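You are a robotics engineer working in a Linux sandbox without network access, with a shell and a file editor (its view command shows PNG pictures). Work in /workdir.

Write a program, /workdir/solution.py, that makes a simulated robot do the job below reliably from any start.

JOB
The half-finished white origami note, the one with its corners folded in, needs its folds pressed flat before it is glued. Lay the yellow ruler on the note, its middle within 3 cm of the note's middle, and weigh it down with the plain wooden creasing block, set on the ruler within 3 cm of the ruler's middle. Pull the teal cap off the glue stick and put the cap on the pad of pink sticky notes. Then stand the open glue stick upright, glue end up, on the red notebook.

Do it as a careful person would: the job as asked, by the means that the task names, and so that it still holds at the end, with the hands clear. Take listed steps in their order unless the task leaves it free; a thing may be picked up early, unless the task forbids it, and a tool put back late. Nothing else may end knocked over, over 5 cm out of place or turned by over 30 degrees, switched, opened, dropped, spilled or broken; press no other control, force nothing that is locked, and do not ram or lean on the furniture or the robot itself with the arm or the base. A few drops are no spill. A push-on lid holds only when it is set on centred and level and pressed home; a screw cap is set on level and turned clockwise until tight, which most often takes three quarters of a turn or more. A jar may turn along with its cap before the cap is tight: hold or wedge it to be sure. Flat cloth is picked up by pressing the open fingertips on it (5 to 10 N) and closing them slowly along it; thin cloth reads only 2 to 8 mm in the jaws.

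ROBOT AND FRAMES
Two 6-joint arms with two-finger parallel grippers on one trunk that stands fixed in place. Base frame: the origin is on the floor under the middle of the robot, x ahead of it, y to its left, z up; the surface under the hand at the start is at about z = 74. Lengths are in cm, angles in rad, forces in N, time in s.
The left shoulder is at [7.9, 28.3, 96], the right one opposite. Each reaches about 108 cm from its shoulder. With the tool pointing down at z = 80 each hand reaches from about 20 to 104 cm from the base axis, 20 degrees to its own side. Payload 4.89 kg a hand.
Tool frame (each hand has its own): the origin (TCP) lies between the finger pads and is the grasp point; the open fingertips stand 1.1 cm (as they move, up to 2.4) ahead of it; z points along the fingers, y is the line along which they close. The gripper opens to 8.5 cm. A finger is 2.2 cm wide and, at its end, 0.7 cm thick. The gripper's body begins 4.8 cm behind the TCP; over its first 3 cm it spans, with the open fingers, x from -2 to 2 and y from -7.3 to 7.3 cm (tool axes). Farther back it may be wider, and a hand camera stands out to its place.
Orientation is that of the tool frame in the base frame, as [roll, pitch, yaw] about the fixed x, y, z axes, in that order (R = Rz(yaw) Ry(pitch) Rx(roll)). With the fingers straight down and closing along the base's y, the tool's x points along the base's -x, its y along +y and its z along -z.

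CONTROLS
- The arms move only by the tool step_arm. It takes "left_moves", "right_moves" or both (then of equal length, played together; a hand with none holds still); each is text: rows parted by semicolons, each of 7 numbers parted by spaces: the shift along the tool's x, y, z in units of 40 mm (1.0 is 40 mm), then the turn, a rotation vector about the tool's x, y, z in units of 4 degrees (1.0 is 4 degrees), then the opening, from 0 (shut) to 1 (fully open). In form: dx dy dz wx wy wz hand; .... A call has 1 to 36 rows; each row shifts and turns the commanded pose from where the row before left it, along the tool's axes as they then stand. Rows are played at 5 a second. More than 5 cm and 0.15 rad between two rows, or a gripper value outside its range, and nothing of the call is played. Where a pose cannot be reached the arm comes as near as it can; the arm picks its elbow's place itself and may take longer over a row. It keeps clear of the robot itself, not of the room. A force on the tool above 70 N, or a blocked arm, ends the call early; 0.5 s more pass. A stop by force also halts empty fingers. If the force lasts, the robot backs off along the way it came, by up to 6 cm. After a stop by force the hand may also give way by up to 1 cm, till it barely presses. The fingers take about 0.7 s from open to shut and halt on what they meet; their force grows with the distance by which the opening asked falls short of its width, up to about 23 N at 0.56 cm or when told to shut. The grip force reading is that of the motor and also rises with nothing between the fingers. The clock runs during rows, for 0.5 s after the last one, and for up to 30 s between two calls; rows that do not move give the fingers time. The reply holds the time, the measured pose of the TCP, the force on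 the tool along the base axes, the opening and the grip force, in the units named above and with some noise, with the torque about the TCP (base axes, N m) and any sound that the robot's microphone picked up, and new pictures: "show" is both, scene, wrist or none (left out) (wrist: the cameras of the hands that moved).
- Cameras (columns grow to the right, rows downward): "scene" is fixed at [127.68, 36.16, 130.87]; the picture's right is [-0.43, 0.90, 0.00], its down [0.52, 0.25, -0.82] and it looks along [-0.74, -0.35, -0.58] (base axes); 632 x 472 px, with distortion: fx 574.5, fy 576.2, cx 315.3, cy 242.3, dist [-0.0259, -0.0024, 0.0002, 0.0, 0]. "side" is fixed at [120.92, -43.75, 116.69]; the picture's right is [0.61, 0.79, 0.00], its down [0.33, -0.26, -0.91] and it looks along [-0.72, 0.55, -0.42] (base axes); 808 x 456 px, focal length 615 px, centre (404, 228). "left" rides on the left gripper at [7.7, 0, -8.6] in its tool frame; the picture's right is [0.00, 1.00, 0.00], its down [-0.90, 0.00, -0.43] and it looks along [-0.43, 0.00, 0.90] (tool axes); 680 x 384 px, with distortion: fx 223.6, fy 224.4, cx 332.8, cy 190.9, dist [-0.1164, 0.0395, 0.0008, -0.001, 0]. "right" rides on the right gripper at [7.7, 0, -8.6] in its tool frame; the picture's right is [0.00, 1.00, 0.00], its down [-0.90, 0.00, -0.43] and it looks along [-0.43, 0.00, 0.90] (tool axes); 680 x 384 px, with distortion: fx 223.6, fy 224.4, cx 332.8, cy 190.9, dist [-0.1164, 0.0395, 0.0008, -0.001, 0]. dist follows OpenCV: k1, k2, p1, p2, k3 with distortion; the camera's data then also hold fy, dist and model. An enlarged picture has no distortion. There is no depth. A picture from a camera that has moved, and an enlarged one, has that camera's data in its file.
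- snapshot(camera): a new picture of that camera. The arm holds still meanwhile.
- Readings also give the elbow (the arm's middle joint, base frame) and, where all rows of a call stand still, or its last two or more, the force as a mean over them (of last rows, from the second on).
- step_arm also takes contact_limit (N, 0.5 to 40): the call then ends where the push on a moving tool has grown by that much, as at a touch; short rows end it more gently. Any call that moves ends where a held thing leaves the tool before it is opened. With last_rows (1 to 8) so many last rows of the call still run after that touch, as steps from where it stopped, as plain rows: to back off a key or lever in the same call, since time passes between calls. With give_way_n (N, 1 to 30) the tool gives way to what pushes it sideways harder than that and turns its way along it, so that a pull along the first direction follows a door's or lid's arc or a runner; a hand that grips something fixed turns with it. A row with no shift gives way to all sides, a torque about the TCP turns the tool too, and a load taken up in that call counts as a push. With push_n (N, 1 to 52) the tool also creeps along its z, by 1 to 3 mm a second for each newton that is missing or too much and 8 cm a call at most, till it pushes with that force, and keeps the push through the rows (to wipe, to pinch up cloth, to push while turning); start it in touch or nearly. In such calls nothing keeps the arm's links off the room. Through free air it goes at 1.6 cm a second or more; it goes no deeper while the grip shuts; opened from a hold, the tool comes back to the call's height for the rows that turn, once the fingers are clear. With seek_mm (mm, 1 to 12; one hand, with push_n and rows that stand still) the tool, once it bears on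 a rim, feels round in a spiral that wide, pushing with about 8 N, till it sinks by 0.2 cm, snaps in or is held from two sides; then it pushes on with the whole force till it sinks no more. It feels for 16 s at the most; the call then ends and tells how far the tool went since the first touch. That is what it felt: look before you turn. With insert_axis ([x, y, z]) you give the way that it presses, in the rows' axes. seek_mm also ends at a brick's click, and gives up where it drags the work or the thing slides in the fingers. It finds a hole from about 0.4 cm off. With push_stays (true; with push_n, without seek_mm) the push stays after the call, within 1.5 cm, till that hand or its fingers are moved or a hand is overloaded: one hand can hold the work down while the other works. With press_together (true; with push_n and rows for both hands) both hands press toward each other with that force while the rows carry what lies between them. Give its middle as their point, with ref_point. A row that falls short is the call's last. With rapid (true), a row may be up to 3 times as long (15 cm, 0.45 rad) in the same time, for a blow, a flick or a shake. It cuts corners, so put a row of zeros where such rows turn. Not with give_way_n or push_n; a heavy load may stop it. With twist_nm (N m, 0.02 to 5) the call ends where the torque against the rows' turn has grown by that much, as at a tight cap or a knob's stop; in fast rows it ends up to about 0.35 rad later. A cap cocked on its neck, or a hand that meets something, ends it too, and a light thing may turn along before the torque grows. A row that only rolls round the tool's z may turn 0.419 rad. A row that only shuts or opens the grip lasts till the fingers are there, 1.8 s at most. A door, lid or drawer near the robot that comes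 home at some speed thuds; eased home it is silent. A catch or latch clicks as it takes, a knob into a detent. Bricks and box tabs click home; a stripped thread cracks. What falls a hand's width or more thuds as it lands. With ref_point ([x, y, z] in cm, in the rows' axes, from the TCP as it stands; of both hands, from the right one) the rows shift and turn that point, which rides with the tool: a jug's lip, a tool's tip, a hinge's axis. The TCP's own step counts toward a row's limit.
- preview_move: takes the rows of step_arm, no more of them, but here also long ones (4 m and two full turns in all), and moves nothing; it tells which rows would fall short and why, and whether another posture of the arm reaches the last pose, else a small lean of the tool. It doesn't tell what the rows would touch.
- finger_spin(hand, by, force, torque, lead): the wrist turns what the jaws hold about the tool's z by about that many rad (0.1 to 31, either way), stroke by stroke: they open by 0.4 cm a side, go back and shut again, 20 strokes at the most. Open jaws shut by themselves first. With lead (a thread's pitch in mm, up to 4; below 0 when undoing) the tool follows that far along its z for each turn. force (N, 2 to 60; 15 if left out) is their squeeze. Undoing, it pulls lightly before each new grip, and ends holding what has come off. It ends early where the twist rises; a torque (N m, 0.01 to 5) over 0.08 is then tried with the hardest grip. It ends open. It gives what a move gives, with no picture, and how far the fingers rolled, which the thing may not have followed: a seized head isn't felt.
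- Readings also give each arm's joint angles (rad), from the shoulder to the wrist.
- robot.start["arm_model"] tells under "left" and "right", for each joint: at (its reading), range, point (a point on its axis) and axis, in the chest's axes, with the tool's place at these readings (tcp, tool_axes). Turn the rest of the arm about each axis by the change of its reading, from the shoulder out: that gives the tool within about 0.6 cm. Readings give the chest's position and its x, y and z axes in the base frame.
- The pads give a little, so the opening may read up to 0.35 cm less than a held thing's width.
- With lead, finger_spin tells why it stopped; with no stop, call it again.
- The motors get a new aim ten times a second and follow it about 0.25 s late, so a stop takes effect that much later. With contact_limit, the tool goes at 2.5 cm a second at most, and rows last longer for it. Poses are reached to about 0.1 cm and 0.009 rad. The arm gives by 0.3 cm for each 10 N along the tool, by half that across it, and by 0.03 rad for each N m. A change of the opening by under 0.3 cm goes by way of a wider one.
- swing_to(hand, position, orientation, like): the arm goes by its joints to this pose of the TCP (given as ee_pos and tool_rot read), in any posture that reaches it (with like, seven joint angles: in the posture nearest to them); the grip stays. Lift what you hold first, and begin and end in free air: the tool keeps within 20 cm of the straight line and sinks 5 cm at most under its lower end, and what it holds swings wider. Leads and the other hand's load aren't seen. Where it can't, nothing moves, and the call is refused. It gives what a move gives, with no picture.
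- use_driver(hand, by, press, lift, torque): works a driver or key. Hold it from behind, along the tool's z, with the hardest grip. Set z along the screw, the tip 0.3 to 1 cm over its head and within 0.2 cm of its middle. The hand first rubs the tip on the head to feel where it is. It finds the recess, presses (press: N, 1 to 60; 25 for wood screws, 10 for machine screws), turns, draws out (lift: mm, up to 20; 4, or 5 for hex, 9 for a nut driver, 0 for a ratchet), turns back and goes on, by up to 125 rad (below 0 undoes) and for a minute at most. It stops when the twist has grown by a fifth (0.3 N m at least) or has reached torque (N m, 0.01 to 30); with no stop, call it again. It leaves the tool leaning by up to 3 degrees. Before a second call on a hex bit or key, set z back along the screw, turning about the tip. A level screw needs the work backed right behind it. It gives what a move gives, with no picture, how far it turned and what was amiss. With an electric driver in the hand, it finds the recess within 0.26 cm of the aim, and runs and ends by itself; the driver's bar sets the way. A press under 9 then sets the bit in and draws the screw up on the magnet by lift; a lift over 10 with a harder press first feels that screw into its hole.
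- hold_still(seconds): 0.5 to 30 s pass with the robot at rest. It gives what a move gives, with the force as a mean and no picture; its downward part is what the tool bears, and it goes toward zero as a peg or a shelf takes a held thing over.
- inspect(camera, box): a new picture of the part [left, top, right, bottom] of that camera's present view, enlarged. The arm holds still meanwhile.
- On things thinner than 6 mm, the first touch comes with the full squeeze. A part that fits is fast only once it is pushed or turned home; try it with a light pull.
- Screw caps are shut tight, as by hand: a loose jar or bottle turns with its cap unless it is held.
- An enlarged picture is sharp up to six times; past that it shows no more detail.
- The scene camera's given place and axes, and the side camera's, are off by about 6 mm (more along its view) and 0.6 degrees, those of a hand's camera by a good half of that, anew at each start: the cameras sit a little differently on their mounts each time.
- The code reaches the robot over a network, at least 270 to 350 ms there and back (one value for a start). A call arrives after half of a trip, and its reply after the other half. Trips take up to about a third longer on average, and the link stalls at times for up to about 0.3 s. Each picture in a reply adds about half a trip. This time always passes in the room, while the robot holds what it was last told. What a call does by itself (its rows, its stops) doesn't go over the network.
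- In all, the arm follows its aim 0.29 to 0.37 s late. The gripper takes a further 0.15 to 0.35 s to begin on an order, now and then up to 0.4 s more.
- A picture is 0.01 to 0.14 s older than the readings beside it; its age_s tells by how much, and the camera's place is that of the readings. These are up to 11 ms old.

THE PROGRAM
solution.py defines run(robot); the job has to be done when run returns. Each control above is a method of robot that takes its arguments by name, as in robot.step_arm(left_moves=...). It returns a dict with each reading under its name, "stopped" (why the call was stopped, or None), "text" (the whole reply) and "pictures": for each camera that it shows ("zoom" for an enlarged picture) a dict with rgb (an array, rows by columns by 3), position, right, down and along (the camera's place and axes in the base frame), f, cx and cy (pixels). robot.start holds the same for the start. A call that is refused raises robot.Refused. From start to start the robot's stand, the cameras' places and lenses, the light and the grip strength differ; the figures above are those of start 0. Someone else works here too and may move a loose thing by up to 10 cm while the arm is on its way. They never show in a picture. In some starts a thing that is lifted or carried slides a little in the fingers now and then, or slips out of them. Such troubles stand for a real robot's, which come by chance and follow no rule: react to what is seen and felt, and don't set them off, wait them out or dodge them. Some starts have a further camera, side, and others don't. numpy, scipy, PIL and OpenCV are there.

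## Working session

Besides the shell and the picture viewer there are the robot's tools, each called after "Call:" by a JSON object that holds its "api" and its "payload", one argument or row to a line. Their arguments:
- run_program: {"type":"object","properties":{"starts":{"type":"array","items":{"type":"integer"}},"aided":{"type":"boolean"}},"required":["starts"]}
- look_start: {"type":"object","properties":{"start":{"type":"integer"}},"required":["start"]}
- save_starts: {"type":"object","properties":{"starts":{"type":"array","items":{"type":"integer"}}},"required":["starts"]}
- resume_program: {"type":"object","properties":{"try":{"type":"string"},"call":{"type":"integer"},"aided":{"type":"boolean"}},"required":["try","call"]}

Start 0 reads:
time: 0.0
left_ee_pos: [69.27, 37.17, 100.16]
left_tool_rot: [3.141, 0.0, 3.141]
left_force: [0.0, -0.5, -0.3]
left_wrist_torque: [-0.03, -0.01, -0.05]
left_grip_width: 8.53
left_grasp_force: 0.1
left_joint angles: [-0.136, 0.351, 0.0, 1.52, 1.869, 1.571, -0.138]
left_elbow: [20.53, 43.32, 135.95]
right_ee_pos: [69.08, -19.26, 100.46]
right_tool_rot: [-3.141, 0.0, 3.142]
right_force: [-0.3, 0.2, 0.2]
right_wrist_torque: [-0.04, 0.0, -0.01]
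right_grip_width: 8.52
right_grasp_force: 0.1
right_joint angles: [0.145, 0.431, 0.0, 1.395, 1.827, 1.571, 0.145]
right_elbow: [23.2, -38.84, 134.72]
chest position: [0.0, 0.01, 95.99]
chest axes: [[1.0, -0.0002, 0.0], [0.0002, 1.0, 0.0], [0.0, 0.0, 1.0]]
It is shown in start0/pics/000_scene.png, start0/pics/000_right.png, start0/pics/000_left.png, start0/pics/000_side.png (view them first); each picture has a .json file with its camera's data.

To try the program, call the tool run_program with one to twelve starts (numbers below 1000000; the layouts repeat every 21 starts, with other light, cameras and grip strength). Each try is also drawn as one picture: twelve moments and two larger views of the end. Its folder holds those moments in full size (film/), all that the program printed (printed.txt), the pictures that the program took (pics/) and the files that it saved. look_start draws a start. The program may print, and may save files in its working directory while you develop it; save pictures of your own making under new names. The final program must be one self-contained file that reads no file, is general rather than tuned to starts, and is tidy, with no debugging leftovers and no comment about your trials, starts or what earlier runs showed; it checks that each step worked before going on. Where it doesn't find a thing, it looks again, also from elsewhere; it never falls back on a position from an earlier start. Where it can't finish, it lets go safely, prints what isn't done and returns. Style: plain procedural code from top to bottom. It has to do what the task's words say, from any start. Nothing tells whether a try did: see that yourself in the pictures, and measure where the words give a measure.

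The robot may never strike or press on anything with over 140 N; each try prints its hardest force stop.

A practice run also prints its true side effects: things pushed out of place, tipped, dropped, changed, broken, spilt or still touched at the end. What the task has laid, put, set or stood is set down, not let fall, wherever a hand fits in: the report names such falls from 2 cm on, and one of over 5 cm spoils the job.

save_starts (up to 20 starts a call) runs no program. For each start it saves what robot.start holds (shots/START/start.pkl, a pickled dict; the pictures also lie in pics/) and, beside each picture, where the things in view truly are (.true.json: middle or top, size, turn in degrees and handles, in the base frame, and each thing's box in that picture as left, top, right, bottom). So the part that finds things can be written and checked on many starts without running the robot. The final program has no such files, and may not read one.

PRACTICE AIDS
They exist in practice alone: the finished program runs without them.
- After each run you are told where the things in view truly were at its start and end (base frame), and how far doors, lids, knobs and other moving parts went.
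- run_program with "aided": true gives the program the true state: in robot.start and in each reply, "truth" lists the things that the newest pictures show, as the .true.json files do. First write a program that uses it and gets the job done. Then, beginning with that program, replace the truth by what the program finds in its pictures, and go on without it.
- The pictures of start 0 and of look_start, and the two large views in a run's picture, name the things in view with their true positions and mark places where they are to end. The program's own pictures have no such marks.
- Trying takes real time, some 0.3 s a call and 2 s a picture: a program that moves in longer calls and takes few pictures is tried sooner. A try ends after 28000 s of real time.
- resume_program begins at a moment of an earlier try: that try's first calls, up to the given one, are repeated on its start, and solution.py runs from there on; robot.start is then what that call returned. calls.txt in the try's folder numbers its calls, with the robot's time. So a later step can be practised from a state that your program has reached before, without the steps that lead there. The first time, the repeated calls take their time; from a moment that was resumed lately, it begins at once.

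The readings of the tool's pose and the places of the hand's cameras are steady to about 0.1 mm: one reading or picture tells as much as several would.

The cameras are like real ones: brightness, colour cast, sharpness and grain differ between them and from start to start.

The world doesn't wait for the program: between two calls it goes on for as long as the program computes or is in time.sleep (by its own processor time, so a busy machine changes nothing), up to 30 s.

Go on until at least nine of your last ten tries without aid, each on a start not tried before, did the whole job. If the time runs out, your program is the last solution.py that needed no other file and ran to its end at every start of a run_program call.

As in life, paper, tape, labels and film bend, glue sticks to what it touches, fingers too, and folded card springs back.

```bash
cd /workdir; ls -laR . | head -50; cat start0/pics/*.json; nproc; python3 -V; python3 -c "import cv2, scipy, numpy; print(cv2.__version__, scipy.__version__, numpy.__version__)"
```

```text
.:
total 16
drwxr-xr-x  4 agent agent 4096 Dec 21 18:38 .
drwxr-xr-x 22 root  root  4096 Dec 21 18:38 ..
drwxr-xr-x  2 agent agent 4096 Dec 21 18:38 pics
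drwxr-xr-x  3 agent agent 4096 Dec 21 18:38 start0

./pics:
total 8
drwxr-xr-x 2 agent agent 4096 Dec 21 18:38 .
drwxr-xr-x 4 agent agent 4096 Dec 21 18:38 ..

./start0:
total 12
drwxr-xr-x 3 agent agent 4096 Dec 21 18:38 .
drwxr-xr-x 4 agent agent 4096 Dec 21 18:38 ..
drwxr-xr-x 2 agent agent 4096 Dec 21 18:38 pics

./start0/pics:
total 1516
drwxr-xr-x 2 agent agent   4096 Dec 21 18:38 .
drwxr-xr-x 3 agent agent   4096 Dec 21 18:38 ..
-rw-r--r-- 1 agent agent    273 Jan  1  1970 000_left.json
-rw-r--r-- 1 agent agent 329051 Jan  1  1970 000_left.png
-rw-r--r-- 1 agent agent    274 Jan  1  1970 000_right.json
-rw-r--r-- 1 agent agent 325076 Jan  1  1970 000_right.png
-rw-r--r-- 1 agent agent    270 Jan  1  1970 000_scene.json
-rw-r--r-- 1 agent agent 367053 Jan  1  1970 000_scene.png
-rw-r--r-- 1 agent agent    196 Jan  1  1970 000_side.json
-rw-r--r-- 1 agent agent 498559 Jan  1  1970 000_side.png
{"position": [61.53, 37.21, 108.81], "right": [-0.0003, 1.0, -0.0003], "down": [0.9022, 0.0003, 0.4314], "along": [0.4314, -0.0001, -0.9022], "f": 223.6, "cx": 332.8, "cy": 190.9, "fy": 224.4, "dist": [-0.1164, 0.0395, 0.0008, -0.001, 0], "model": "radial", "age_s": 0.053}{"position": [61.46, -19.34, 109.13], "right": [-0.0003, 1.0, -0.0004], "down": [0.9024, 0.0004, 0.4309], "along": [0.4309, -0.0003, -0.9024], "f": 223.6, "cx": 332.8, "cy": 190.9, "fy": 224.4, "dist": [-0.1164, 0.0395, 0.0008, -0.001, 0], "model": "radial", "age_s": 0.045}{"position": [127.68, 36.16, 130.87], "right": [-0.4277, 0.9039, 0.0], "down": [0.52, 0.246, -0.8179], "along": [-0.7394, -0.3498, -0.5753], "f": 574.5, "cx": 315.3, "cy": 242.3, "fy": 576.2, "dist": [-0.0259, -0.0024, 0.0002, 0.0, 0], "model": "radial", "age_s": 0.035}{"position": [120.92, -43.75, 116.69], "right": [0.6109, 0.7917, 0.0], "down":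 [0.332, -0.2562, -0.9078], "along": [-0.7188, 0.5546, -0.4194], "f": 614.7, "cx": 404.0, "cy": 228.0, "age_s": 0.031}2
Python 3.13.15
4.12.0 1.16.1 2.3.5
```

View /workdir/start0/pics/000_scene.png

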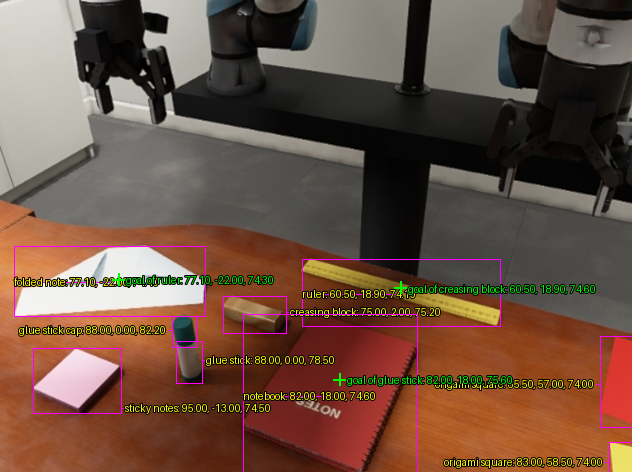

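View /workdir/start0/pics/000_side.png

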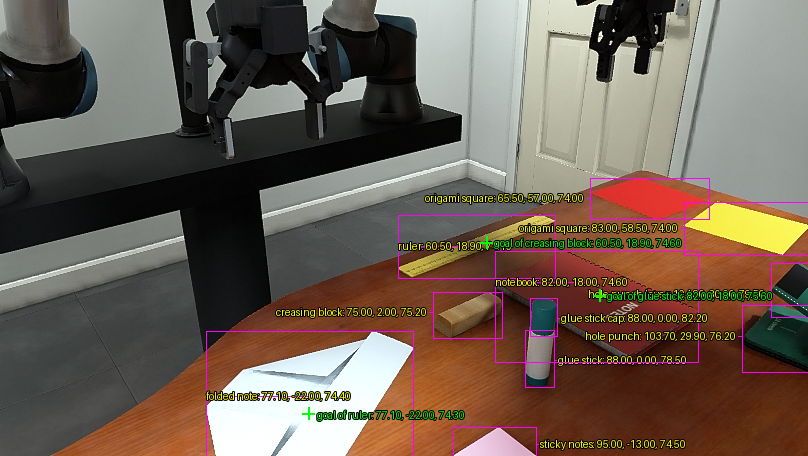

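View /workdir/start0/pics/000_left.png

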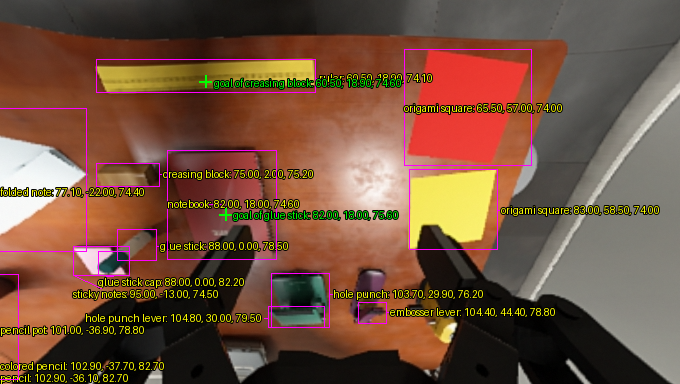

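View /workdir/start0/pics/000_right.png

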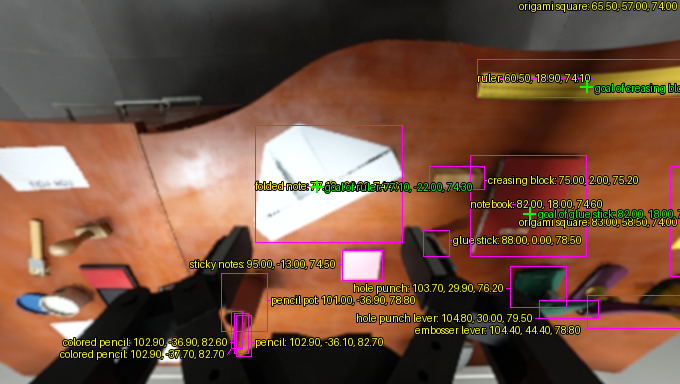

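Call:
{"api": "save_starts", "payload": {
  "starts": [0,1,2,3,4,5,6,7,8,9,10,11,12,13,14,15,16,17,18,19]
}}

```text
shots/0: start.pkl, pics/000_scene.true.json, pics/000_right.true.json, pics/000_left.true.json, pics/000_side.true.json
shots/1: start.pkl, pics/000_scene.true.json, pics/000_right.true.json, pics/000_left.true.json, pics/000_side.true.json
shots/2: start.pkl, pics/000_scene.true.json, pics/000_right.true.json, pics/000_left.true.json, pics/000_side.true.json
shots/3: start.pkl, pics/000_scene.true.json, pics/000_right.true.json, pics/000_left.true.json, pics/000_side.true.json
shots/4: start.pkl, pics/000_scene.true.json, pics/000_right.true.json, pics/000_left.true.json, pics/000_side.true.json
shots/5: start.pkl, pics/000_scene.true.json, pics/000_right.true.json, pics/000_left.true.json, pics/000_side.true.json
shots/6: start.pkl, pics/000_scene.true.json, pics/000_right.true.json, pics/000_left.true.json, pics/000_side.true.json
shots/7: start.pkl, pics/000_scene.true.json, pics/000_right.true.json, pics/000_left.true.json, pics/000_side.true.json
shots/8: start.pkl, pics/000_scene.true.json, pics/000_right.true.json, pics/000_left.true.json, pics/000_side.true.json
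shots/9: start.pkl, pics/000_scene.true.json, pics/000_right.true.json, pics/000_left.true.json, pics/000_side.true.json
shots/10: start.pkl, pics/000_scene.true.json, pics/000_right.true.json, pics/000_left.true.json, pics/000_side.true.json
shots/11: start.pkl, pics/000_scene.true.json, pics/000_right.true.json, pics/000_left.true.json, pics/000_side.true.json
shots/12: start.pkl, pics/000_scene.true.json, pics/000_right.true.json, pics/000_left.true.json, pics/000_side.true.json
shots/13: start.pkl, pics/000_scene.true.json, pics/000_right.true.json, pics/000_left.true.json, pics/000_side.true.json
shots/14: start.pkl, pics/000_scene.true.json, pics/000_right.true.json, pics/000_left.true.json, pics/000_side.true.json
shots/15: start.pkl, pics/000_scene.true.json, pics/000_right.true.json, pics/000_left.true.json, pics/000_side.true.json
shots/16: start.pkl, pics/000_scene.true.json, pics/000_right.true.json, pics/000_left.true.json, pics/000_side.true.json
shots/17: start.pkl, pics/000_scene.true.json, pics/000_right.true.json, pics/000_left.true.json, pics/000_side.true.json
shots/18: start.pkl, pics/000_scene.true.json, pics/000_right.true.json, pics/000_left.true.json, pics/000_side.true.json
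shots/19: start.pkl, pics/000_scene.true.json, pics/000_right.true.json, pics/000_left.true.json, pics/000_side.true.json
```

```bash
cd /workdir; ls -R shots | head -40; ls pics | head
```

```text
shots:
0
1
10
11
12
13
14
15
16
17
18
19
2
3
4
5
6
7
8
9

shots/0:
pics
start.pkl

shots/0/pics:
000_left.json
000_left.png
000_left.true.json
000_right.json
000_right.png
000_right.true.json
000_scene.json
000_scene.png
000_scene.true.json
000_side.json
000_side.png
000_side.true.json
```

```bash
cd /workdir; cat shots/0/pics/000_left.true.json; echo; python3 -c "
import pickle
d=pickle.load(open('shots/0/start.pkl','rb'))
for k,v in d.items():
    if k=='pictures':
        for c,p in v.items(): print(c,{a:(b.shape if a=='rgb' else b) for a,b in p.items()})
    else: print(k,repr(v))
"; ls shots/*/pics/*side.png
```

```text
{"time_s": 0.0, "things": [{"name": "ruler", "centre": [60.5, 18.9, 74.1], "size": [31.2, 3.4, 0.3], "yaw": -90.0, "tilt": 0, "foot_top_z": [74.0, 74.3], "box": [96, 59, 315, 92]}, {"name": "folded note", "centre": [77.1, -22.0, 74.4], "corners": [[89.4, -31.0, 74.1], [75.3, -6.9, 74.1], [70.5, -9.7, 74.0], [70.0, -29.9, 74.1]], "top_z": 76.1, "box": [-168, 108, 86, 251]}, {"name": "creasing block", "centre": [75.0, 2.0, 75.2], "size": [8.5, 3.4, 2.4], "yaw": -90.0, "tilt": 0, "foot_top_z": [74.0, 76.4], "box": [96, 163, 159, 186]}, {"name": "glue stick", "centre": [88.0, 0.0, 78.5], "size": [2.5, 2.5, 9.0], "yaw": -90.0, "tilt": 0, "foot_top_z": [74.0, 83.0], "box": [117, 229, 156, 260]}, {"name": "notebook", "centre": [82.0, 18.0, 74.6], "size": [15.5, 21.0, 1.3], "yaw": -90.0, "tilt": 0, "foot_top_z": [74.0, 75.3], "box": [167, 150, 276, 259]}, {"name": "glue stick cap", "centre": [88.0, 0.0, 82.2], "size": [2.5, 2.5, 3.1], "yaw": -90.0, "tilt": 0,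 "foot_top_z": [80.6, 83.7], "box": [98, 251, 129, 275]}, {"name": "origami square", "centre": [65.5, 57.0, 74.0], "corners": [[73.6, 63.8, 74.0], [58.7, 65.1, 74.0], [57.4, 50.2, 74.0], [72.3, 48.9, 74.0]], "top_z": 74.0, "box": [404, 49, 531, 165]}, {"name": "origami square", "centre": [83.0, 58.5, 74.0], "corners": [[91.4, 52.0, 74.0], [89.5, 66.8, 74.0], [74.7, 65.0, 74.0], [76.5, 50.1, 74.0]], "top_z": 74.1, "box": [409, 169, 497, 249]}, {"name": "sticky notes", "centre": [95.0, -13.0, 74.5], "size": [7.6, 7.6, 1.0], "yaw": -90.0, "tilt": 0, "foot_top_z": [74.0, 75.0], "box": [73, 246, 129, 275]}, {"name": "hole punch lever", "centre": [104.8, 30.0, 79.5], "handles": [[100.7, 29.6, 81.5]], "moves": "turns", "axis": [0.1, -0.99, 0.0], "pivot": [108.1, 30.4, 77.8], "now": -0.0, "shut_open": [0.0, 27.0], "box": [268, 306, 324, 327]}, {"name": "pencil", "centre": [102.9, -36.1, 82.7], "size": [0.8, 0.7, 17.5], "yaw": -89.0, "tilt": 158, "foot_top_z": [74.5, 91.0], "box": [-352, 347, -107, 492]}, {"name": "embosser lever", "centre": [104.4, 44.4, 78.8], "handles": [[100.2, 45.0, 81.9]], "moves": "turns", "axis": [-0.14, -0.99, 0.0], "pivot": [109.5, 43.7, 76.6], "now": -0.0, "shut_open": [0.0, 18.0], "box": [358, 302, 386, 323]}, {"name": "colored pencil", "centre": [102.9, -36.9, 82.6], "size": [0.8, 0.7, 17.5], "yaw": -90.0, "tilt": 155, "foot_top_z": [74.5, 90.7]}, {"name": "colored pencil", "centre": [102.9, -37.7, 82.7], "size": [0.8, 0.7, 17.5], "yaw": -91.0, "tilt": 158, "foot_top_z": [74.5, 91.0], "box": [-396, 344, -118, 510]}, {"name": "pencil pot", "centre": [101.0, -36.9, 78.8], "size": [6.0, 6.0, 9.5], "yaw": -90.0, "tilt": 0, "foot_top_z": [74.0, 83.5], "box": [-216, 274, 18, 379]}, {"name": "hole punch", "centre": [103.7, 29.9, 76.2], "size": [11.0, 11.6,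 4.5], "yaw": -84.0, "tilt": 0, "foot_top_z": [74.0, 78.5], "box": [271, 273, 329, 327]}]}
stopped None
text 'time: 0.0\nleft_ee_pos: [69.27, 37.17, 100.16]\nleft_tool_rot: [3.141, 0.0, 3.141]\nleft_force: [0.0, -0.5, -0.3]\nleft_wrist_torque: [-0.03, -0.01, -0.05]\nleft_grip_width: 8.53\nleft_grasp_force: 0.1\nleft_joint angles: [-0.136, 0.351, 0.0, 1.52, 1.869, 1.571, -0.138]\nleft_elbow: [20.53, 43.32, 135.95]\nright_ee_pos: [69.08, -19.26, 100.46]\nright_tool_rot: [-3.141, 0.0, 3.142]\nright_force: [-0.3, 0.2, 0.2]\nright_wrist_torque: [-0.04, 0.0, -0.01]\nright_grip_width: 8.52\nright_grasp_force: 0.1\nright_joint angles: [0.145, 0.431, 0.0, 1.395, 1.827, 1.571, 0.145]\nright_elbow: [23.2, -38.84, 134.72]\nchest position: [0.0, 0.01, 95.99]\nchest axes: [[1.0, -0.0002, 0.0], [0.0002, 1.0, 0.0], [0.0, 0.0, 1.0]]'
time 0.0
left_ee_pos [69.27, 37.17, 100.16]
left_tool_rot [3.141, 0.0, 3.141]
left_force [0.0, -0.5, -0.3]
left_wrist_torque [-0.03, -0.01, -0.05]
left_grip_width 8.53
left_grasp_force 0.1
left_joint angles [-0.136, 0.351, 0.0, 1.52, 1.869, 1.571, -0.138]
left_elbow [20.53, 43.32, 135.95]
right_ee_pos [69.08, -19.26, 100.46]
right_tool_rot [-3.141, 0.0, 3.142]
right_force [-0.3, 0.2, 0.2]
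right_wrist_torque [-0.04, 0.0, -0.01]
right_grip_width 8.52
right_grasp_force 0.1
right_joint angles [0.145, 0.431, 0.0, 1.395, 1.827, 1.571, 0.145]
right_elbow [23.2, -38.84, 134.72]
chest position [0.0, 0.01, 95.99]
chest axes [[1.0, -0.0002, 0.0], [0.0002, 1.0, 0.0], [0.0, 0.0, 1.0]]
scene {'position': array([127.68,  36.16, 130.87]), 'right': array([-0.4277,  0.9039,  0.    ]), 'down': array([ 0.52  ,  0.246 , -0.8179]), 'along': array([-0.7394, -0.3498, -0.5753]), 'f': 574.5, 'cx': 315.3, 'cy': 242.3, 'fy': 576.2, 'dist': array([-0.0259, -0.0024,  0.0002,  0.    ,  0.    ]), 'model': 'radial', 'age_s': 0.035, 'rgb': (472, 632, 3)}
right {'position': array([ 61.46, -19.34, 109.13]), 'right': array([-3.e-04,  1.e+00, -4.e-04]), 'down': array([9.024e-01, 4.000e-04, 4.309e-01]), 'along': array([ 4.309e-01, -3.000e-04, -9.024e-01]), 'f': 223.6, 'cx': 332.8, 'cy': 190.9, 'fy': 224.4, 'dist': array([-0.1164,  0.0395,  0.0008, -0.001 ,  0.    ]), 'model': 'radial', 'age_s': 0.045, 'rgb': (384, 680, 3)}
left {'position': array([ 61.53,  37.21, 108.81]), 'right': array([-3.e-04,  1.e+00, -3.e-04]), 'down': array([9.022e-01, 3.000e-04, 4.314e-01]), 'along': array([ 4.314e-01, -1.000e-04, -9.022e-01]), 'f': 223.6, 'cx': 332.8, 'cy': 190.9, 'fy': 224.4, 'dist': array([-0.1164,  0.0395,  0.0008, -0.001 ,  0.    ]), 'model': 'radial', 'age_s': 0.053, 'rgb': (384, 680, 3)}
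side {'position': array([120.92, -43.75, 116.69]), 'right': array([0.6109, 0.7917, 0.    ]), 'down': array([ 0.332 , -0.2562, -0.9078]), 'along': array([-0.7188,  0.5546, -0.4194]), 'f': 614.7, 'cx': 404.0, 'cy': 228.0, 'age_s': 0.031, 'rgb': (456, 808, 3)}
arm_model {'left': {'at': [-0.13701, 0.34994, 0.0, 1.52001, 1.87012, 1.57045, -0.13718], 'range': [[-2.96706, 2.96706], [-1.65806, 1.95477], [0.0, 0.0], [0.03491, 2.86234], [-1.15192, 4.76475], [-2.96706, 2.96706], [-3.05433, 3.05433]], 'point': [[6.0, 42.0, 0.0], [7.88, 28.33, 0.0], [7.88, 28.33, 0.0], [20.53, 43.3, 39.92], [57.64, 48.41, 28.37], [59.37, 35.83, 28.37], [69.28, 37.19, 18.37]], 'axis': [[0.0, 0.0, -1.0], [-0.1365, 0.9906, 0.0], [0.0, 0.0, 0.0], [-0.1365, 0.9906, 0.0], [0.1365, -0.9906, 0.0], [0.9906, 0.1365, 0.0001], [-0.0002, 0.0003, 1.0]], 'slides': [False, False, False, False, False, False, False], 'tcp': [69.28, 37.19, 4.17], 'tool_axes': [[-1.0, 0.0002, -0.0002], [0.0002, 1.0, -0.0003], [0.0002, -0.0003, -1.0]]}, 'right': {'at': [0.14451, 0.43145, 0.0, 1.39522, 1.82666, 1.5708, 0.14469], 'range': [[-2.96706, 2.96706], [-1.65806, 1.95477], [0.0, 0.0], [0.03491, 2.86234], [-1.15192, 4.76475], [-2.96706, 2.96706], [-3.05433, 3.05433]], 'point': [[6.0, -42.0, 0.0], [4.01, -28.34, 0.0], [4.01, -28.34, 0.0], [23.49, -38.75, 38.6], [61.02, -33.29, 28.68], [59.19, -20.72, 28.68], [69.09, -19.28, 18.68]], 'axis': [[0.0, 0.0, 1.0], [-0.144, 0.9896, 0.0], [0.0, 0.0, 0.0], [-0.144, 0.9896, 0.0], [0.144, -0.9896, 0.0], [-0.9896, -0.144, 0.0], [0.0, 0.0, -1.0]], 'slides': [False, False, False, False, False, False, False], 'tcp': [69.09, -19.28, 4.48], 'tool_axes': [[-1.0, 0.0002, 0.0], [0.0002, 1.0, 0.0], [0.0, 0.0, -1.0]]}}
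shots/0/pics/000_side.png
shots/1/pics/000_side.png
shots/10/pics/000_side.png
shots/11/pics/000_side.png
shots/12/pics/000_side.png
shots/13/pics/000_side.png
shots/14/pics/000_side.png
shots/15/pics/000_side.png
shots/16/pics/000_side.png
shots/17/pics/000_side.png
shots/18/pics/000_side.png
shots/19/pics/000_side.png
shots/2/pics/000_side.png
shots/3/pics/000_side.png
shots/4/pics/000_side.png
shots/5/pics/000_side.png
shots/6/pics/000_side.png
shots/7/pics/000_side.png
shots/8/pics/000_side.png
shots/9/pics/000_side.png
```

```bash
cd /workdir; cat > truth.py <<'E'
import json,glob,pickle
def truth(s):
    T={}
    for f in sorted(glob.glob(f'shots/{s}/pics/*.true.json')):
        for t in json.load(open(f))['things']:
            k=t['name']
            if k in T and T[k]['centre']!=t['centre']: k=k+str(t['centre'])
            T[k]=t
    return T
def start(s): return pickle.load(open(f'shots/{s}/start.pkl','rb'))
E
python3 -c "
from truth import *
for s in range(20):
    T=truth(s); d=start(s)
    print('---',s,d['left_ee_pos'],d['right_ee_pos'],d['chest position'],d['pictures']['scene']['position'],d['pictures']['side']['position'])
    for k in ['ruler','folded note','creasing block','glue stick','glue stick cap','notebook','sticky notes']:
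        t=T.get(k)
        if t: print('  ',k,t['centre'],t.get('size',t.get('corners')),t.get('yaw',t.get('top_z')))
        else: print('  ',k,None)
    print('   others',[(k.split('[')[0],v['centre'][:2]) for k,v in T.items() if k not in ['ruler','folded note','creasing block','glue stick','glue stick cap','notebook','sticky notes'] and 'pencil'!=k[-6:] and 'pencil[' not in k and 'lever' not in k])
"
python3 -c "
import cv2,numpy as np
for c,(w,h) in {'scene':(474,354),'side':(480,270)}.items():
    ims=[cv2.resize(cv2.imread(f'shots/{s}/pics/000_{c}.png'),(w,h),interpolation=cv2.INTER_AREA) for s in range(20)]
    cv2.imwrite(f'm_{c}.png',np.vstack([np.hstack(ims[i:i+4]) for i in range(0,20,4)]))
"
```

```text
--- 0 [69.27, 37.17, 100.16] [69.08, -19.26, 100.46] [0.0, 0.01, 95.99] [127.68  36.16 130.87] [120.92 -43.75 116.69]
   ruler [60.5, 18.9, 74.1] [31.2, 3.4, 0.3] -90.0
   folded note [77.1, -22.0, 74.4] [[89.4, -31.0, 74.1], [75.3, -6.9, 74.1], [70.5, -9.7, 74.0], [70.0, -29.9, 74.1]] 76.1
   creasing block [75.0, 2.0, 75.2] [8.5, 3.4, 2.4] -90.0
   glue stick [88.0, 0.0, 78.5] [2.5, 2.5, 9.0] -90.0
   glue stick cap [88.0, 0.0, 82.2] [2.5, 2.5, 3.1] -90.0
   notebook [82.0, 18.0, 74.6] [15.5, 21.0, 1.3] -90.0
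   sticky notes [95.0, -13.0, 74.5] [7.6, 7.6, 1.0] -90.0
   others [('origami square', [65.5, 57.0]), ('origami square', [83.0, 58.5]), ('pencil pot', [101.0, -36.9]), ('hole punch', [103.7, 29.9])]
--- 1 [55.74, 21.95, 99.58] [63.32, -19.23, 101.8] [-0.0, 0.01, 96.01] [ 92.55  57.15 146.9 ] [121.65 -48.28 115.95]
   ruler [65.5, 18.9, 74.1] [31.2, 3.4, 0.3] -90.0
   folded note [82.1, -22.0, 74.4] [[94.4, -31.0, 74.1], [80.3, -6.9, 74.1], [75.5, -9.7, 74.0], [75.0, -29.9, 74.1]] 76.1
   creasing block [80.0, 2.0, 75.2] [8.5, 3.4, 2.4] -90.0
   glue stick [93.0, 0.0, 78.5] [2.5, 2.5, 9.0] -90.0
   glue stick cap [93.0, 0.0, 82.2] [2.5, 2.5, 3.1] -90.0
   notebook [87.0, 18.0, 74.6] [15.5, 21.0, 1.3] -90.0
   sticky notes None
   others []
--- 2 [61.89, 28.89, 99.5] [58.37, -22.35, 98.52] [0.0, 0.0, 95.99] [118.52 -34.3  137.16] [ 96.64  81.26 109.87]
   ruler [65.5, 23.9, 74.1] [31.2, 3.4, 0.3] -90.0
   folded note [82.1, -17.0, 74.4] [[94.4, -26.0, 74.1], [80.3, -1.9, 74.1], [75.5, -4.7, 74.0], [75.0, -24.9, 74.1]] 76.1
   creasing block [80.0, 7.0, 75.2] [8.5, 3.4, 2.4] -90.0
   glue stick [93.0, 5.0, 78.5] [2.5, 2.5, 9.0] -90.0
   glue stick cap [93.0, 5.0, 82.2] [2.5, 2.5, 3.1] -90.0
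   notebook [87.0, 23.0, 74.6] [15.5, 21.0, 1.3] -90.0
   sticky notes None
   others [('origami square', [70.5, 62.0])]
--- 3 [70.14, 31.78, 101.43] [54.1, -14.68, 102.05] [-0.01, 0.03, 96.01] [ 99.29 -29.83 152.39] [ 21.5   66.23 120.05]
   ruler [60.5, 18.9, 74.1] [31.2, 3.4, 0.3] -90.0
   folded note [77.1, -22.0, 74.4] [[89.4, -31.0, 74.1], [75.3, -6.9, 74.1], [70.5, -9.7, 74.0], [70.0, -29.9, 74.1]] 76.1
   creasing block [75.0, 2.0, 75.2] [8.5, 3.4, 2.4] -90.0
   glue stick [88.0, 0.0, 78.5] [2.5, 2.5, 9.0] -90.0
   glue stick cap [88.0, 0.0, 82.2] [2.5, 2.5, 3.1] -90.0
   notebook [82.0, 18.0, 74.6] [15.5, 21.0, 1.3] -90.0
   sticky notes None
   others [('origami square', [65.5, 57.0]), ('origami square', [83.0, 58.5]), ('hole punch', [103.7, 29.9])]
--- 4 [52.77, 18.92, 103.5] [50.14, -25.05, 103.91] [-0.01, -0.01, 95.99] [ 85.76 -39.88 157.75] [ 90.41  80.   115.17]
   ruler [65.5, 18.9, 74.1] [31.2, 3.4, 0.3] -90.0
   folded note [82.1, -22.0, 74.4] [[94.4, -31.0, 74.1], [80.3, -6.9, 74.1], [75.5, -9.7, 74.0], [75.0, -29.9, 74.1]] 76.1
   creasing block [80.0, 2.0, 75.2] [8.5, 3.4, 2.4] -90.0
   glue stick [93.0, 0.0, 78.5] [2.5, 2.5, 9.0] -90.0
   glue stick cap None
   notebook [87.0, 18.0, 74.6] [15.5, 21.0, 1.3] -90.0
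   sticky notes None
   others []
--- 5 [53.09, 26.47, 97.08] [63.79, -15.67, 104.74] [-0.02, 0.01, 95.99] [ 81.95 -34.13 155.12] [136.23 -25.42 112.2 ]
   ruler [65.5, 23.9, 74.1] [31.2, 3.4, 0.3] -90.0
   folded note [82.1, -17.0, 74.4] [[94.4, -26.0, 74.1], [80.3, -1.9, 74.1], [75.5, -4.7, 74.0], [75.0, -24.9, 74.1]] 76.1
   creasing block [80.0, 7.0, 75.2] [8.5, 3.4, 2.4] -90.0
   glue stick [93.0, 5.0, 78.5] [2.5, 2.5, 9.0] -90.0
   glue stick cap [93.0, 5.0, 82.2] [2.5, 2.5, 3.1] -90.0
   notebook [87.0, 23.0, 74.6] [15.5, 21.0, 1.3] -90.0
   sticky notes None
   others []
--- 6 [68.99, 38.24, 99.59] [59.91, -27.22, 102.4] [-0.01, 0.0, 96.0] [113.68  83.14 158.7 ] [126.78 -34.12 119.02]
   ruler [60.5, 18.9, 74.1] [31.2, 3.4, 0.3] -90.0
   folded note [77.1, -22.0, 74.4] [[89.4, -31.0, 74.1], [75.3, -6.9, 74.1], [70.5, -9.7, 74.0], [70.0, -29.9, 74.1]] 76.1
   creasing block [75.0, 2.0, 75.2] [8.5, 3.4, 2.4] -90.0
   glue stick [88.0, 0.0, 78.5] [2.5, 2.5, 9.0] -90.0
   glue stick cap [88.0, 0.0, 82.2] [2.5, 2.5, 3.1] -90.0
   notebook [82.0, 18.0, 74.6] [15.5, 21.0, 1.3] -90.0
   sticky notes None
   others [('origami square', [65.5, 57.0]), ('origami square', [83.0, 58.5]), ('star embosser', [104.0, 44.5]), ('pencil sharpener crank', [104.0, 55.1]), ('hole punch', [103.7, 29.9])]
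--- 7 [51.73, 21.62, 106.97] [63.43, -18.52, 97.95] [0.0, 0.01, 95.99] [ 92.25  71.54 129.06] [ 18.2  -47.77 120.44]
   ruler [65.5, 18.9, 74.1] [31.2, 3.4, 0.3] -90.0
   folded note [82.1, -22.0, 74.4] [[94.4, -31.0, 74.1], [80.3, -6.9, 74.1], [75.5, -9.7, 74.0], [75.0, -29.9, 74.1]] 76.1
   creasing block [80.0, 2.0, 75.2] [8.5, 3.4, 2.4] -90.0
   glue stick [93.0, 0.0, 78.5] [2.5, 2.5, 9.0] -90.0
   glue stick cap [93.0, 0.0, 82.2] [2.5, 2.5, 3.1] -90.0
   notebook [87.0, 18.0, 74.6] [15.5, 21.0, 1.3] -90.0
   sticky notes [100.0, -13.0, 74.5] [7.6, 7.6, 1.0] -90.0
   others []
--- 8 [54.98, 33.83, 98.88] [65.65, -14.6, 99.69] [-0.01, -0.01, 95.98] [101.13  56.83 145.8 ] [101.87 -60.19 105.45]
   ruler [65.5, 23.9, 74.1] [31.2, 3.4, 0.3] -90.0
   folded note [82.1, -17.0, 74.4] [[94.4, -26.0, 74.1], [80.3, -1.9, 74.1], [75.5, -4.7, 74.0], [75.0, -24.9, 74.1]] 76.1
   creasing block [80.0, 7.0, 75.2] [8.5, 3.4, 2.4] -90.0
   glue stick [93.0, 5.0, 78.5] [2.5, 2.5, 9.0] -90.0
   glue stick cap [93.0, 5.0, 82.2] [2.5, 2.5, 3.1] -90.0
   notebook [87.0, 23.0, 74.6] [15.5, 21.0, 1.3] -90.0
   sticky notes [100.0, -8.0, 74.5] [7.6, 7.6, 1.0] -90.0
   others [('origami square', [70.5, 62.0])]
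--- 9 [54.43, 29.4, 103.94] [67.91, -29.74, 103.5] [0.0, -0.0, 96.01] [ 82.33  68.27 134.55] [108.54 -58.46 120.87]
   ruler [60.5, 18.9, 74.1] [31.2, 3.4, 0.3] -90.0
   folded note [77.1, -22.0, 74.4] [[89.4, -31.0, 74.1], [75.3, -6.9, 74.1], [70.5, -9.7, 74.0], [70.0, -29.9, 74.1]] 76.1
   creasing block [75.0, 2.0, 75.2] [8.5, 3.4, 2.4] -90.0
   glue stick [88.0, 0.0, 78.5] [2.5, 2.5, 9.0] -90.0
   glue stick cap [88.0, 0.0, 82.2] [2.5, 2.5, 3.1] -90.0
   notebook [82.0, 18.0, 74.6] [15.5, 21.0, 1.3] -90.0
   sticky notes [95.0, -13.0, 74.5] [7.6, 7.6, 1.0] -90.0
   others [('origami square', [65.5, 57.0]), ('pencil pot', [101.0, -36.9])]
--- 10 [62.94, 25.97, 105.57] [62.69, -28.09, 99.44] [0.02, -0.01, 95.99] [100.8   51.57 146.77] [127.08 -46.47 115.82]
   ruler [65.5, 18.9, 74.1] [31.2, 3.4, 0.3] -90.0
   folded note [82.1, -22.0, 74.4] [[94.4, -31.0, 74.1], [80.3, -6.9, 74.1], [75.5, -9.7, 74.0], [75.0, -29.9, 74.1]] 76.1
   creasing block [80.0, 2.0, 75.2] [8.5, 3.4, 2.4] -90.0
   glue stick [93.0, 0.0, 78.5] [2.5, 2.5, 9.0] -90.0
   glue stick cap [93.0, 0.0, 82.2] [2.5, 2.5, 3.1] -90.0
   notebook [87.0, 18.0, 74.6] [15.5, 21.0, 1.3] -90.0
   sticky notes None
   others [('origami square', [70.5, 57.0])]
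--- 11 [58.01, 25.24, 100.29] [67.0, -24.51, 98.52] [-0.01, -0.01, 96.01] [114.1  -20.18 152.43] [111.26  69.83 120.82]
   ruler [65.5, 23.9, 74.1] [31.2, 3.4, 0.3] -90.0
   folded note [82.1, -17.0, 74.4] [[94.4, -26.0, 74.1], [80.3, -1.9, 74.1], [75.5, -4.7, 74.0], [75.0, -24.9, 74.1]] 76.1
   creasing block [80.0, 7.0, 75.2] [8.5, 3.4, 2.4] -90.0
   glue stick [93.0, 5.0, 78.5] [2.5, 2.5, 9.0] -90.0
   glue stick cap [93.0, 5.0, 82.2] [2.5, 2.5, 3.1] -90.0
   notebook [87.0, 23.0, 74.6] [15.5, 21.0, 1.3] -90.0
   sticky notes [100.0, -8.0, 74.5] [7.6, 7.6, 1.0] -90.0
   others [('pencil pot', [106.0, -31.9])]
--- 12 [59.63, 21.95, 106.89] [68.37, -25.96, 96.17] [-0.01, 0.01, 96.0] [121.83  32.83 137.39] [127.22  94.06 123.07]
   ruler [60.5, 18.9, 74.1] [31.2, 3.4, 0.3] -90.0
   folded note [77.1, -22.0, 74.4] [[89.4, -31.0, 74.1], [75.3, -6.9, 74.1], [70.5, -9.7, 74.0], [70.0, -29.9, 74.1]] 76.1
   creasing block [75.0, 2.0, 75.2] [8.5, 3.4, 2.4] -90.0
   glue stick [88.0, 0.0, 78.5] [2.5, 2.5, 9.0] -90.0
   glue stick cap [88.0, 0.0, 82.2] [2.5, 2.5, 3.1] -90.0
   notebook [82.0, 18.0, 74.6] [15.5, 21.0, 1.3] -90.0
   sticky notes [95.0, -13.0, 74.5] [7.6, 7.6, 1.0] -90.0
   others [('pencil pot', [101.0, -36.9]), ('eraser', [101.3, -41.3]), ('tape roll', [102.8, -46.0])]
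--- 13 [67.61, 36.96, 103.35] [60.66, -24.3, 106.19] [-0.0, 0.0, 95.99] [111.78  48.18 144.02] [120.41 -50.83 112.79]
   ruler [65.5, 18.9, 74.1] [31.2, 3.4, 0.3] -90.0
   folded note [82.1, -22.0, 74.4] [[94.4, -31.0, 74.1], [80.3, -6.9, 74.1], [75.5, -9.7, 74.0], [75.0, -29.9, 74.1]] 76.1
   creasing block [80.0, 2.0, 75.2] [8.5, 3.4, 2.4] -90.0
   glue stick [93.0, 0.0, 78.5] [2.5, 2.5, 9.0] -90.0
   glue stick cap None
   notebook [87.0, 18.0, 74.6] [15.5, 21.0, 1.3] -90.0
   sticky notes None
   others [('origami square', [70.5, 57.0]), ('origami square', [88.0, 58.5])]
--- 14 [56.9, 35.52, 98.09] [57.36, -24.33, 105.2] [0.01, -0.0, 96.0] [100.86 -54.04 133.39] [ 95.04  82.18 109.78]
   ruler [65.5, 23.9, 74.1] [31.2, 3.4, 0.3] -90.0
   folded note [82.1, -17.0, 74.4] [[94.4, -26.0, 74.1], [80.3, -1.9, 74.1], [75.5, -4.7, 74.0], [75.0, -24.9, 74.1]] 76.1
   creasing block [80.0, 7.0, 75.2] [8.5, 3.4, 2.4] -90.0
   glue stick [93.0, 5.0, 78.5] [2.5, 2.5, 9.0] -90.0
   glue stick cap None
   notebook [87.0, 23.0, 74.6] [15.5, 21.0, 1.3] -90.0
   sticky notes None
   others [('origami square', [70.5, 62.0])]
--- 15 [52.77, 18.91, 98.12] [71.75, -20.11, 96.19] [-0.0, 0.0, 96.0] [111.96  32.54 152.32] [121.86  97.96 133.52]
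   ruler [65.5, 18.9, 74.1] [31.2, 3.4, 0.3] -90.0
   folded note [82.1, -22.0, 74.4] [[94.4, -31.0, 74.1], [80.3, -6.9, 74.1], [75.5, -9.7, 74.0], [75.0, -29.9, 74.1]] 76.1
   creasing block [80.0, 2.0, 75.2] [8.5, 3.4, 2.4] -90.0
   glue stick [93.0, 0.0, 78.5] [2.5, 2.5, 9.0] -90.0
   glue stick cap [93.0, 0.0, 82.2] [2.5, 2.5, 3.1] -90.0
   notebook [87.0, 18.0, 74.6] [15.5, 21.0, 1.3] -90.0
   sticky notes [100.0, -13.0, 74.5] [7.6, 7.6, 1.0] -90.0
   others [('pencil pot', [106.0, -36.9])]
--- 16 [67.27, 36.42, 105.02] [54.58, -12.76, 103.76] [-0.01, -0.0, 96.0] [144.49  60.57 159.73] [106.02 -58.14 105.3 ]
   ruler [65.5, 23.9, 74.1] [31.2, 3.4, 0.3] -90.0
   folded note [82.1, -17.0, 74.4] [[94.4, -26.0, 74.1], [80.3, -1.9, 74.1], [75.5, -4.7, 74.0], [75.0, -24.9, 74.1]] 76.1
   creasing block [80.0, 7.0, 75.2] [8.5, 3.4, 2.4] -90.0
   glue stick [93.0, 5.0, 78.5] [2.5, 2.5, 9.0] -90.0
   glue stick cap None
   notebook [87.0, 23.0, 74.6] [15.5, 21.0, 1.3] -90.0
   sticky notes None
   others [('origami square', [70.5, 62.0])]
--- 17 [65.16, 25.24, 99.06] [56.84, -28.63, 96.91] [-0.01, -0.0, 96.0] [140.55 -59.46 156.99] [146.72   1.19 112.21]
   ruler [65.5, 18.9, 74.1] [31.2, 3.4, 0.3] -90.0
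   folded note [82.1, -22.0, 74.4] [[94.4, -31.0, 74.1], [80.3, -6.9, 74.1], [75.5, -9.7, 74.0], [75.0, -29.9, 74.1]] 76.1
   creasing block [80.0, 2.0, 75.2] [8.5, 3.4, 2.4] -90.0
   glue stick [93.0, 0.0, 78.5] [2.5, 2.5, 9.0] -90.0
   glue stick cap [93.0, 0.0, 82.2] [2.5, 2.5, 3.1] -90.0
   notebook [87.0, 18.0, 74.6] [15.5, 21.0, 1.3] -90.0
   sticky notes None
   others [('origami square', [70.5, 57.0])]
--- 18 [56.94, 29.05, 106.77] [52.48, -19.71, 102.79] [0.0, -0.0, 95.99] [ 64.2  -38.34 155.14] [ 82.67  86.99 108.8 ]
   ruler [65.5, 23.9, 74.1] [31.2, 3.4, 0.3] -90.0
   folded note [82.1, -17.0, 74.4] [[94.4, -26.0, 74.1], [80.3, -1.9, 74.1], [75.5, -4.7, 74.0], [75.0, -24.9, 74.1]] 76.1
   creasing block [80.0, 7.0, 75.2] [8.5, 3.4, 2.4] -90.0
   glue stick [93.0, 5.0, 78.5] [2.5, 2.5, 9.0] -90.0
   glue stick cap None
   notebook [87.0, 23.0, 74.6] [15.5, 21.0, 1.3] -90.0
   sticky notes None
   others []
--- 19 [65.09, 33.73, 102.85] [54.44, -13.35, 104.16] [-0.0, -0.03, 96.02] [103.62 -32.91 147.46] [141.35  30.42 114.99]
   ruler [65.5, 23.9, 74.1] [31.2, 3.4, 0.3] -90.0
   folded note [82.1, -17.0, 74.4] [[94.4, -26.0, 74.1], [80.3, -1.9, 74.1], [75.5, -4.7, 74.0], [75.0, -24.9, 74.1]] 76.1
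   creasing block [80.0, 7.0, 75.2] [8.5, 3.4, 2.4] -90.0
   glue stick [93.0, 5.0, 78.5] [2.5, 2.5, 9.0] -90.0
   glue stick cap [93.0, 5.0, 82.2] [2.5, 2.5, 3.1] -90.0
   notebook [87.0, 23.0, 74.6] [15.5, 21.0, 1.3] -90.0
   sticky notes None
   others [('origami square', [70.5, 62.0])]
```

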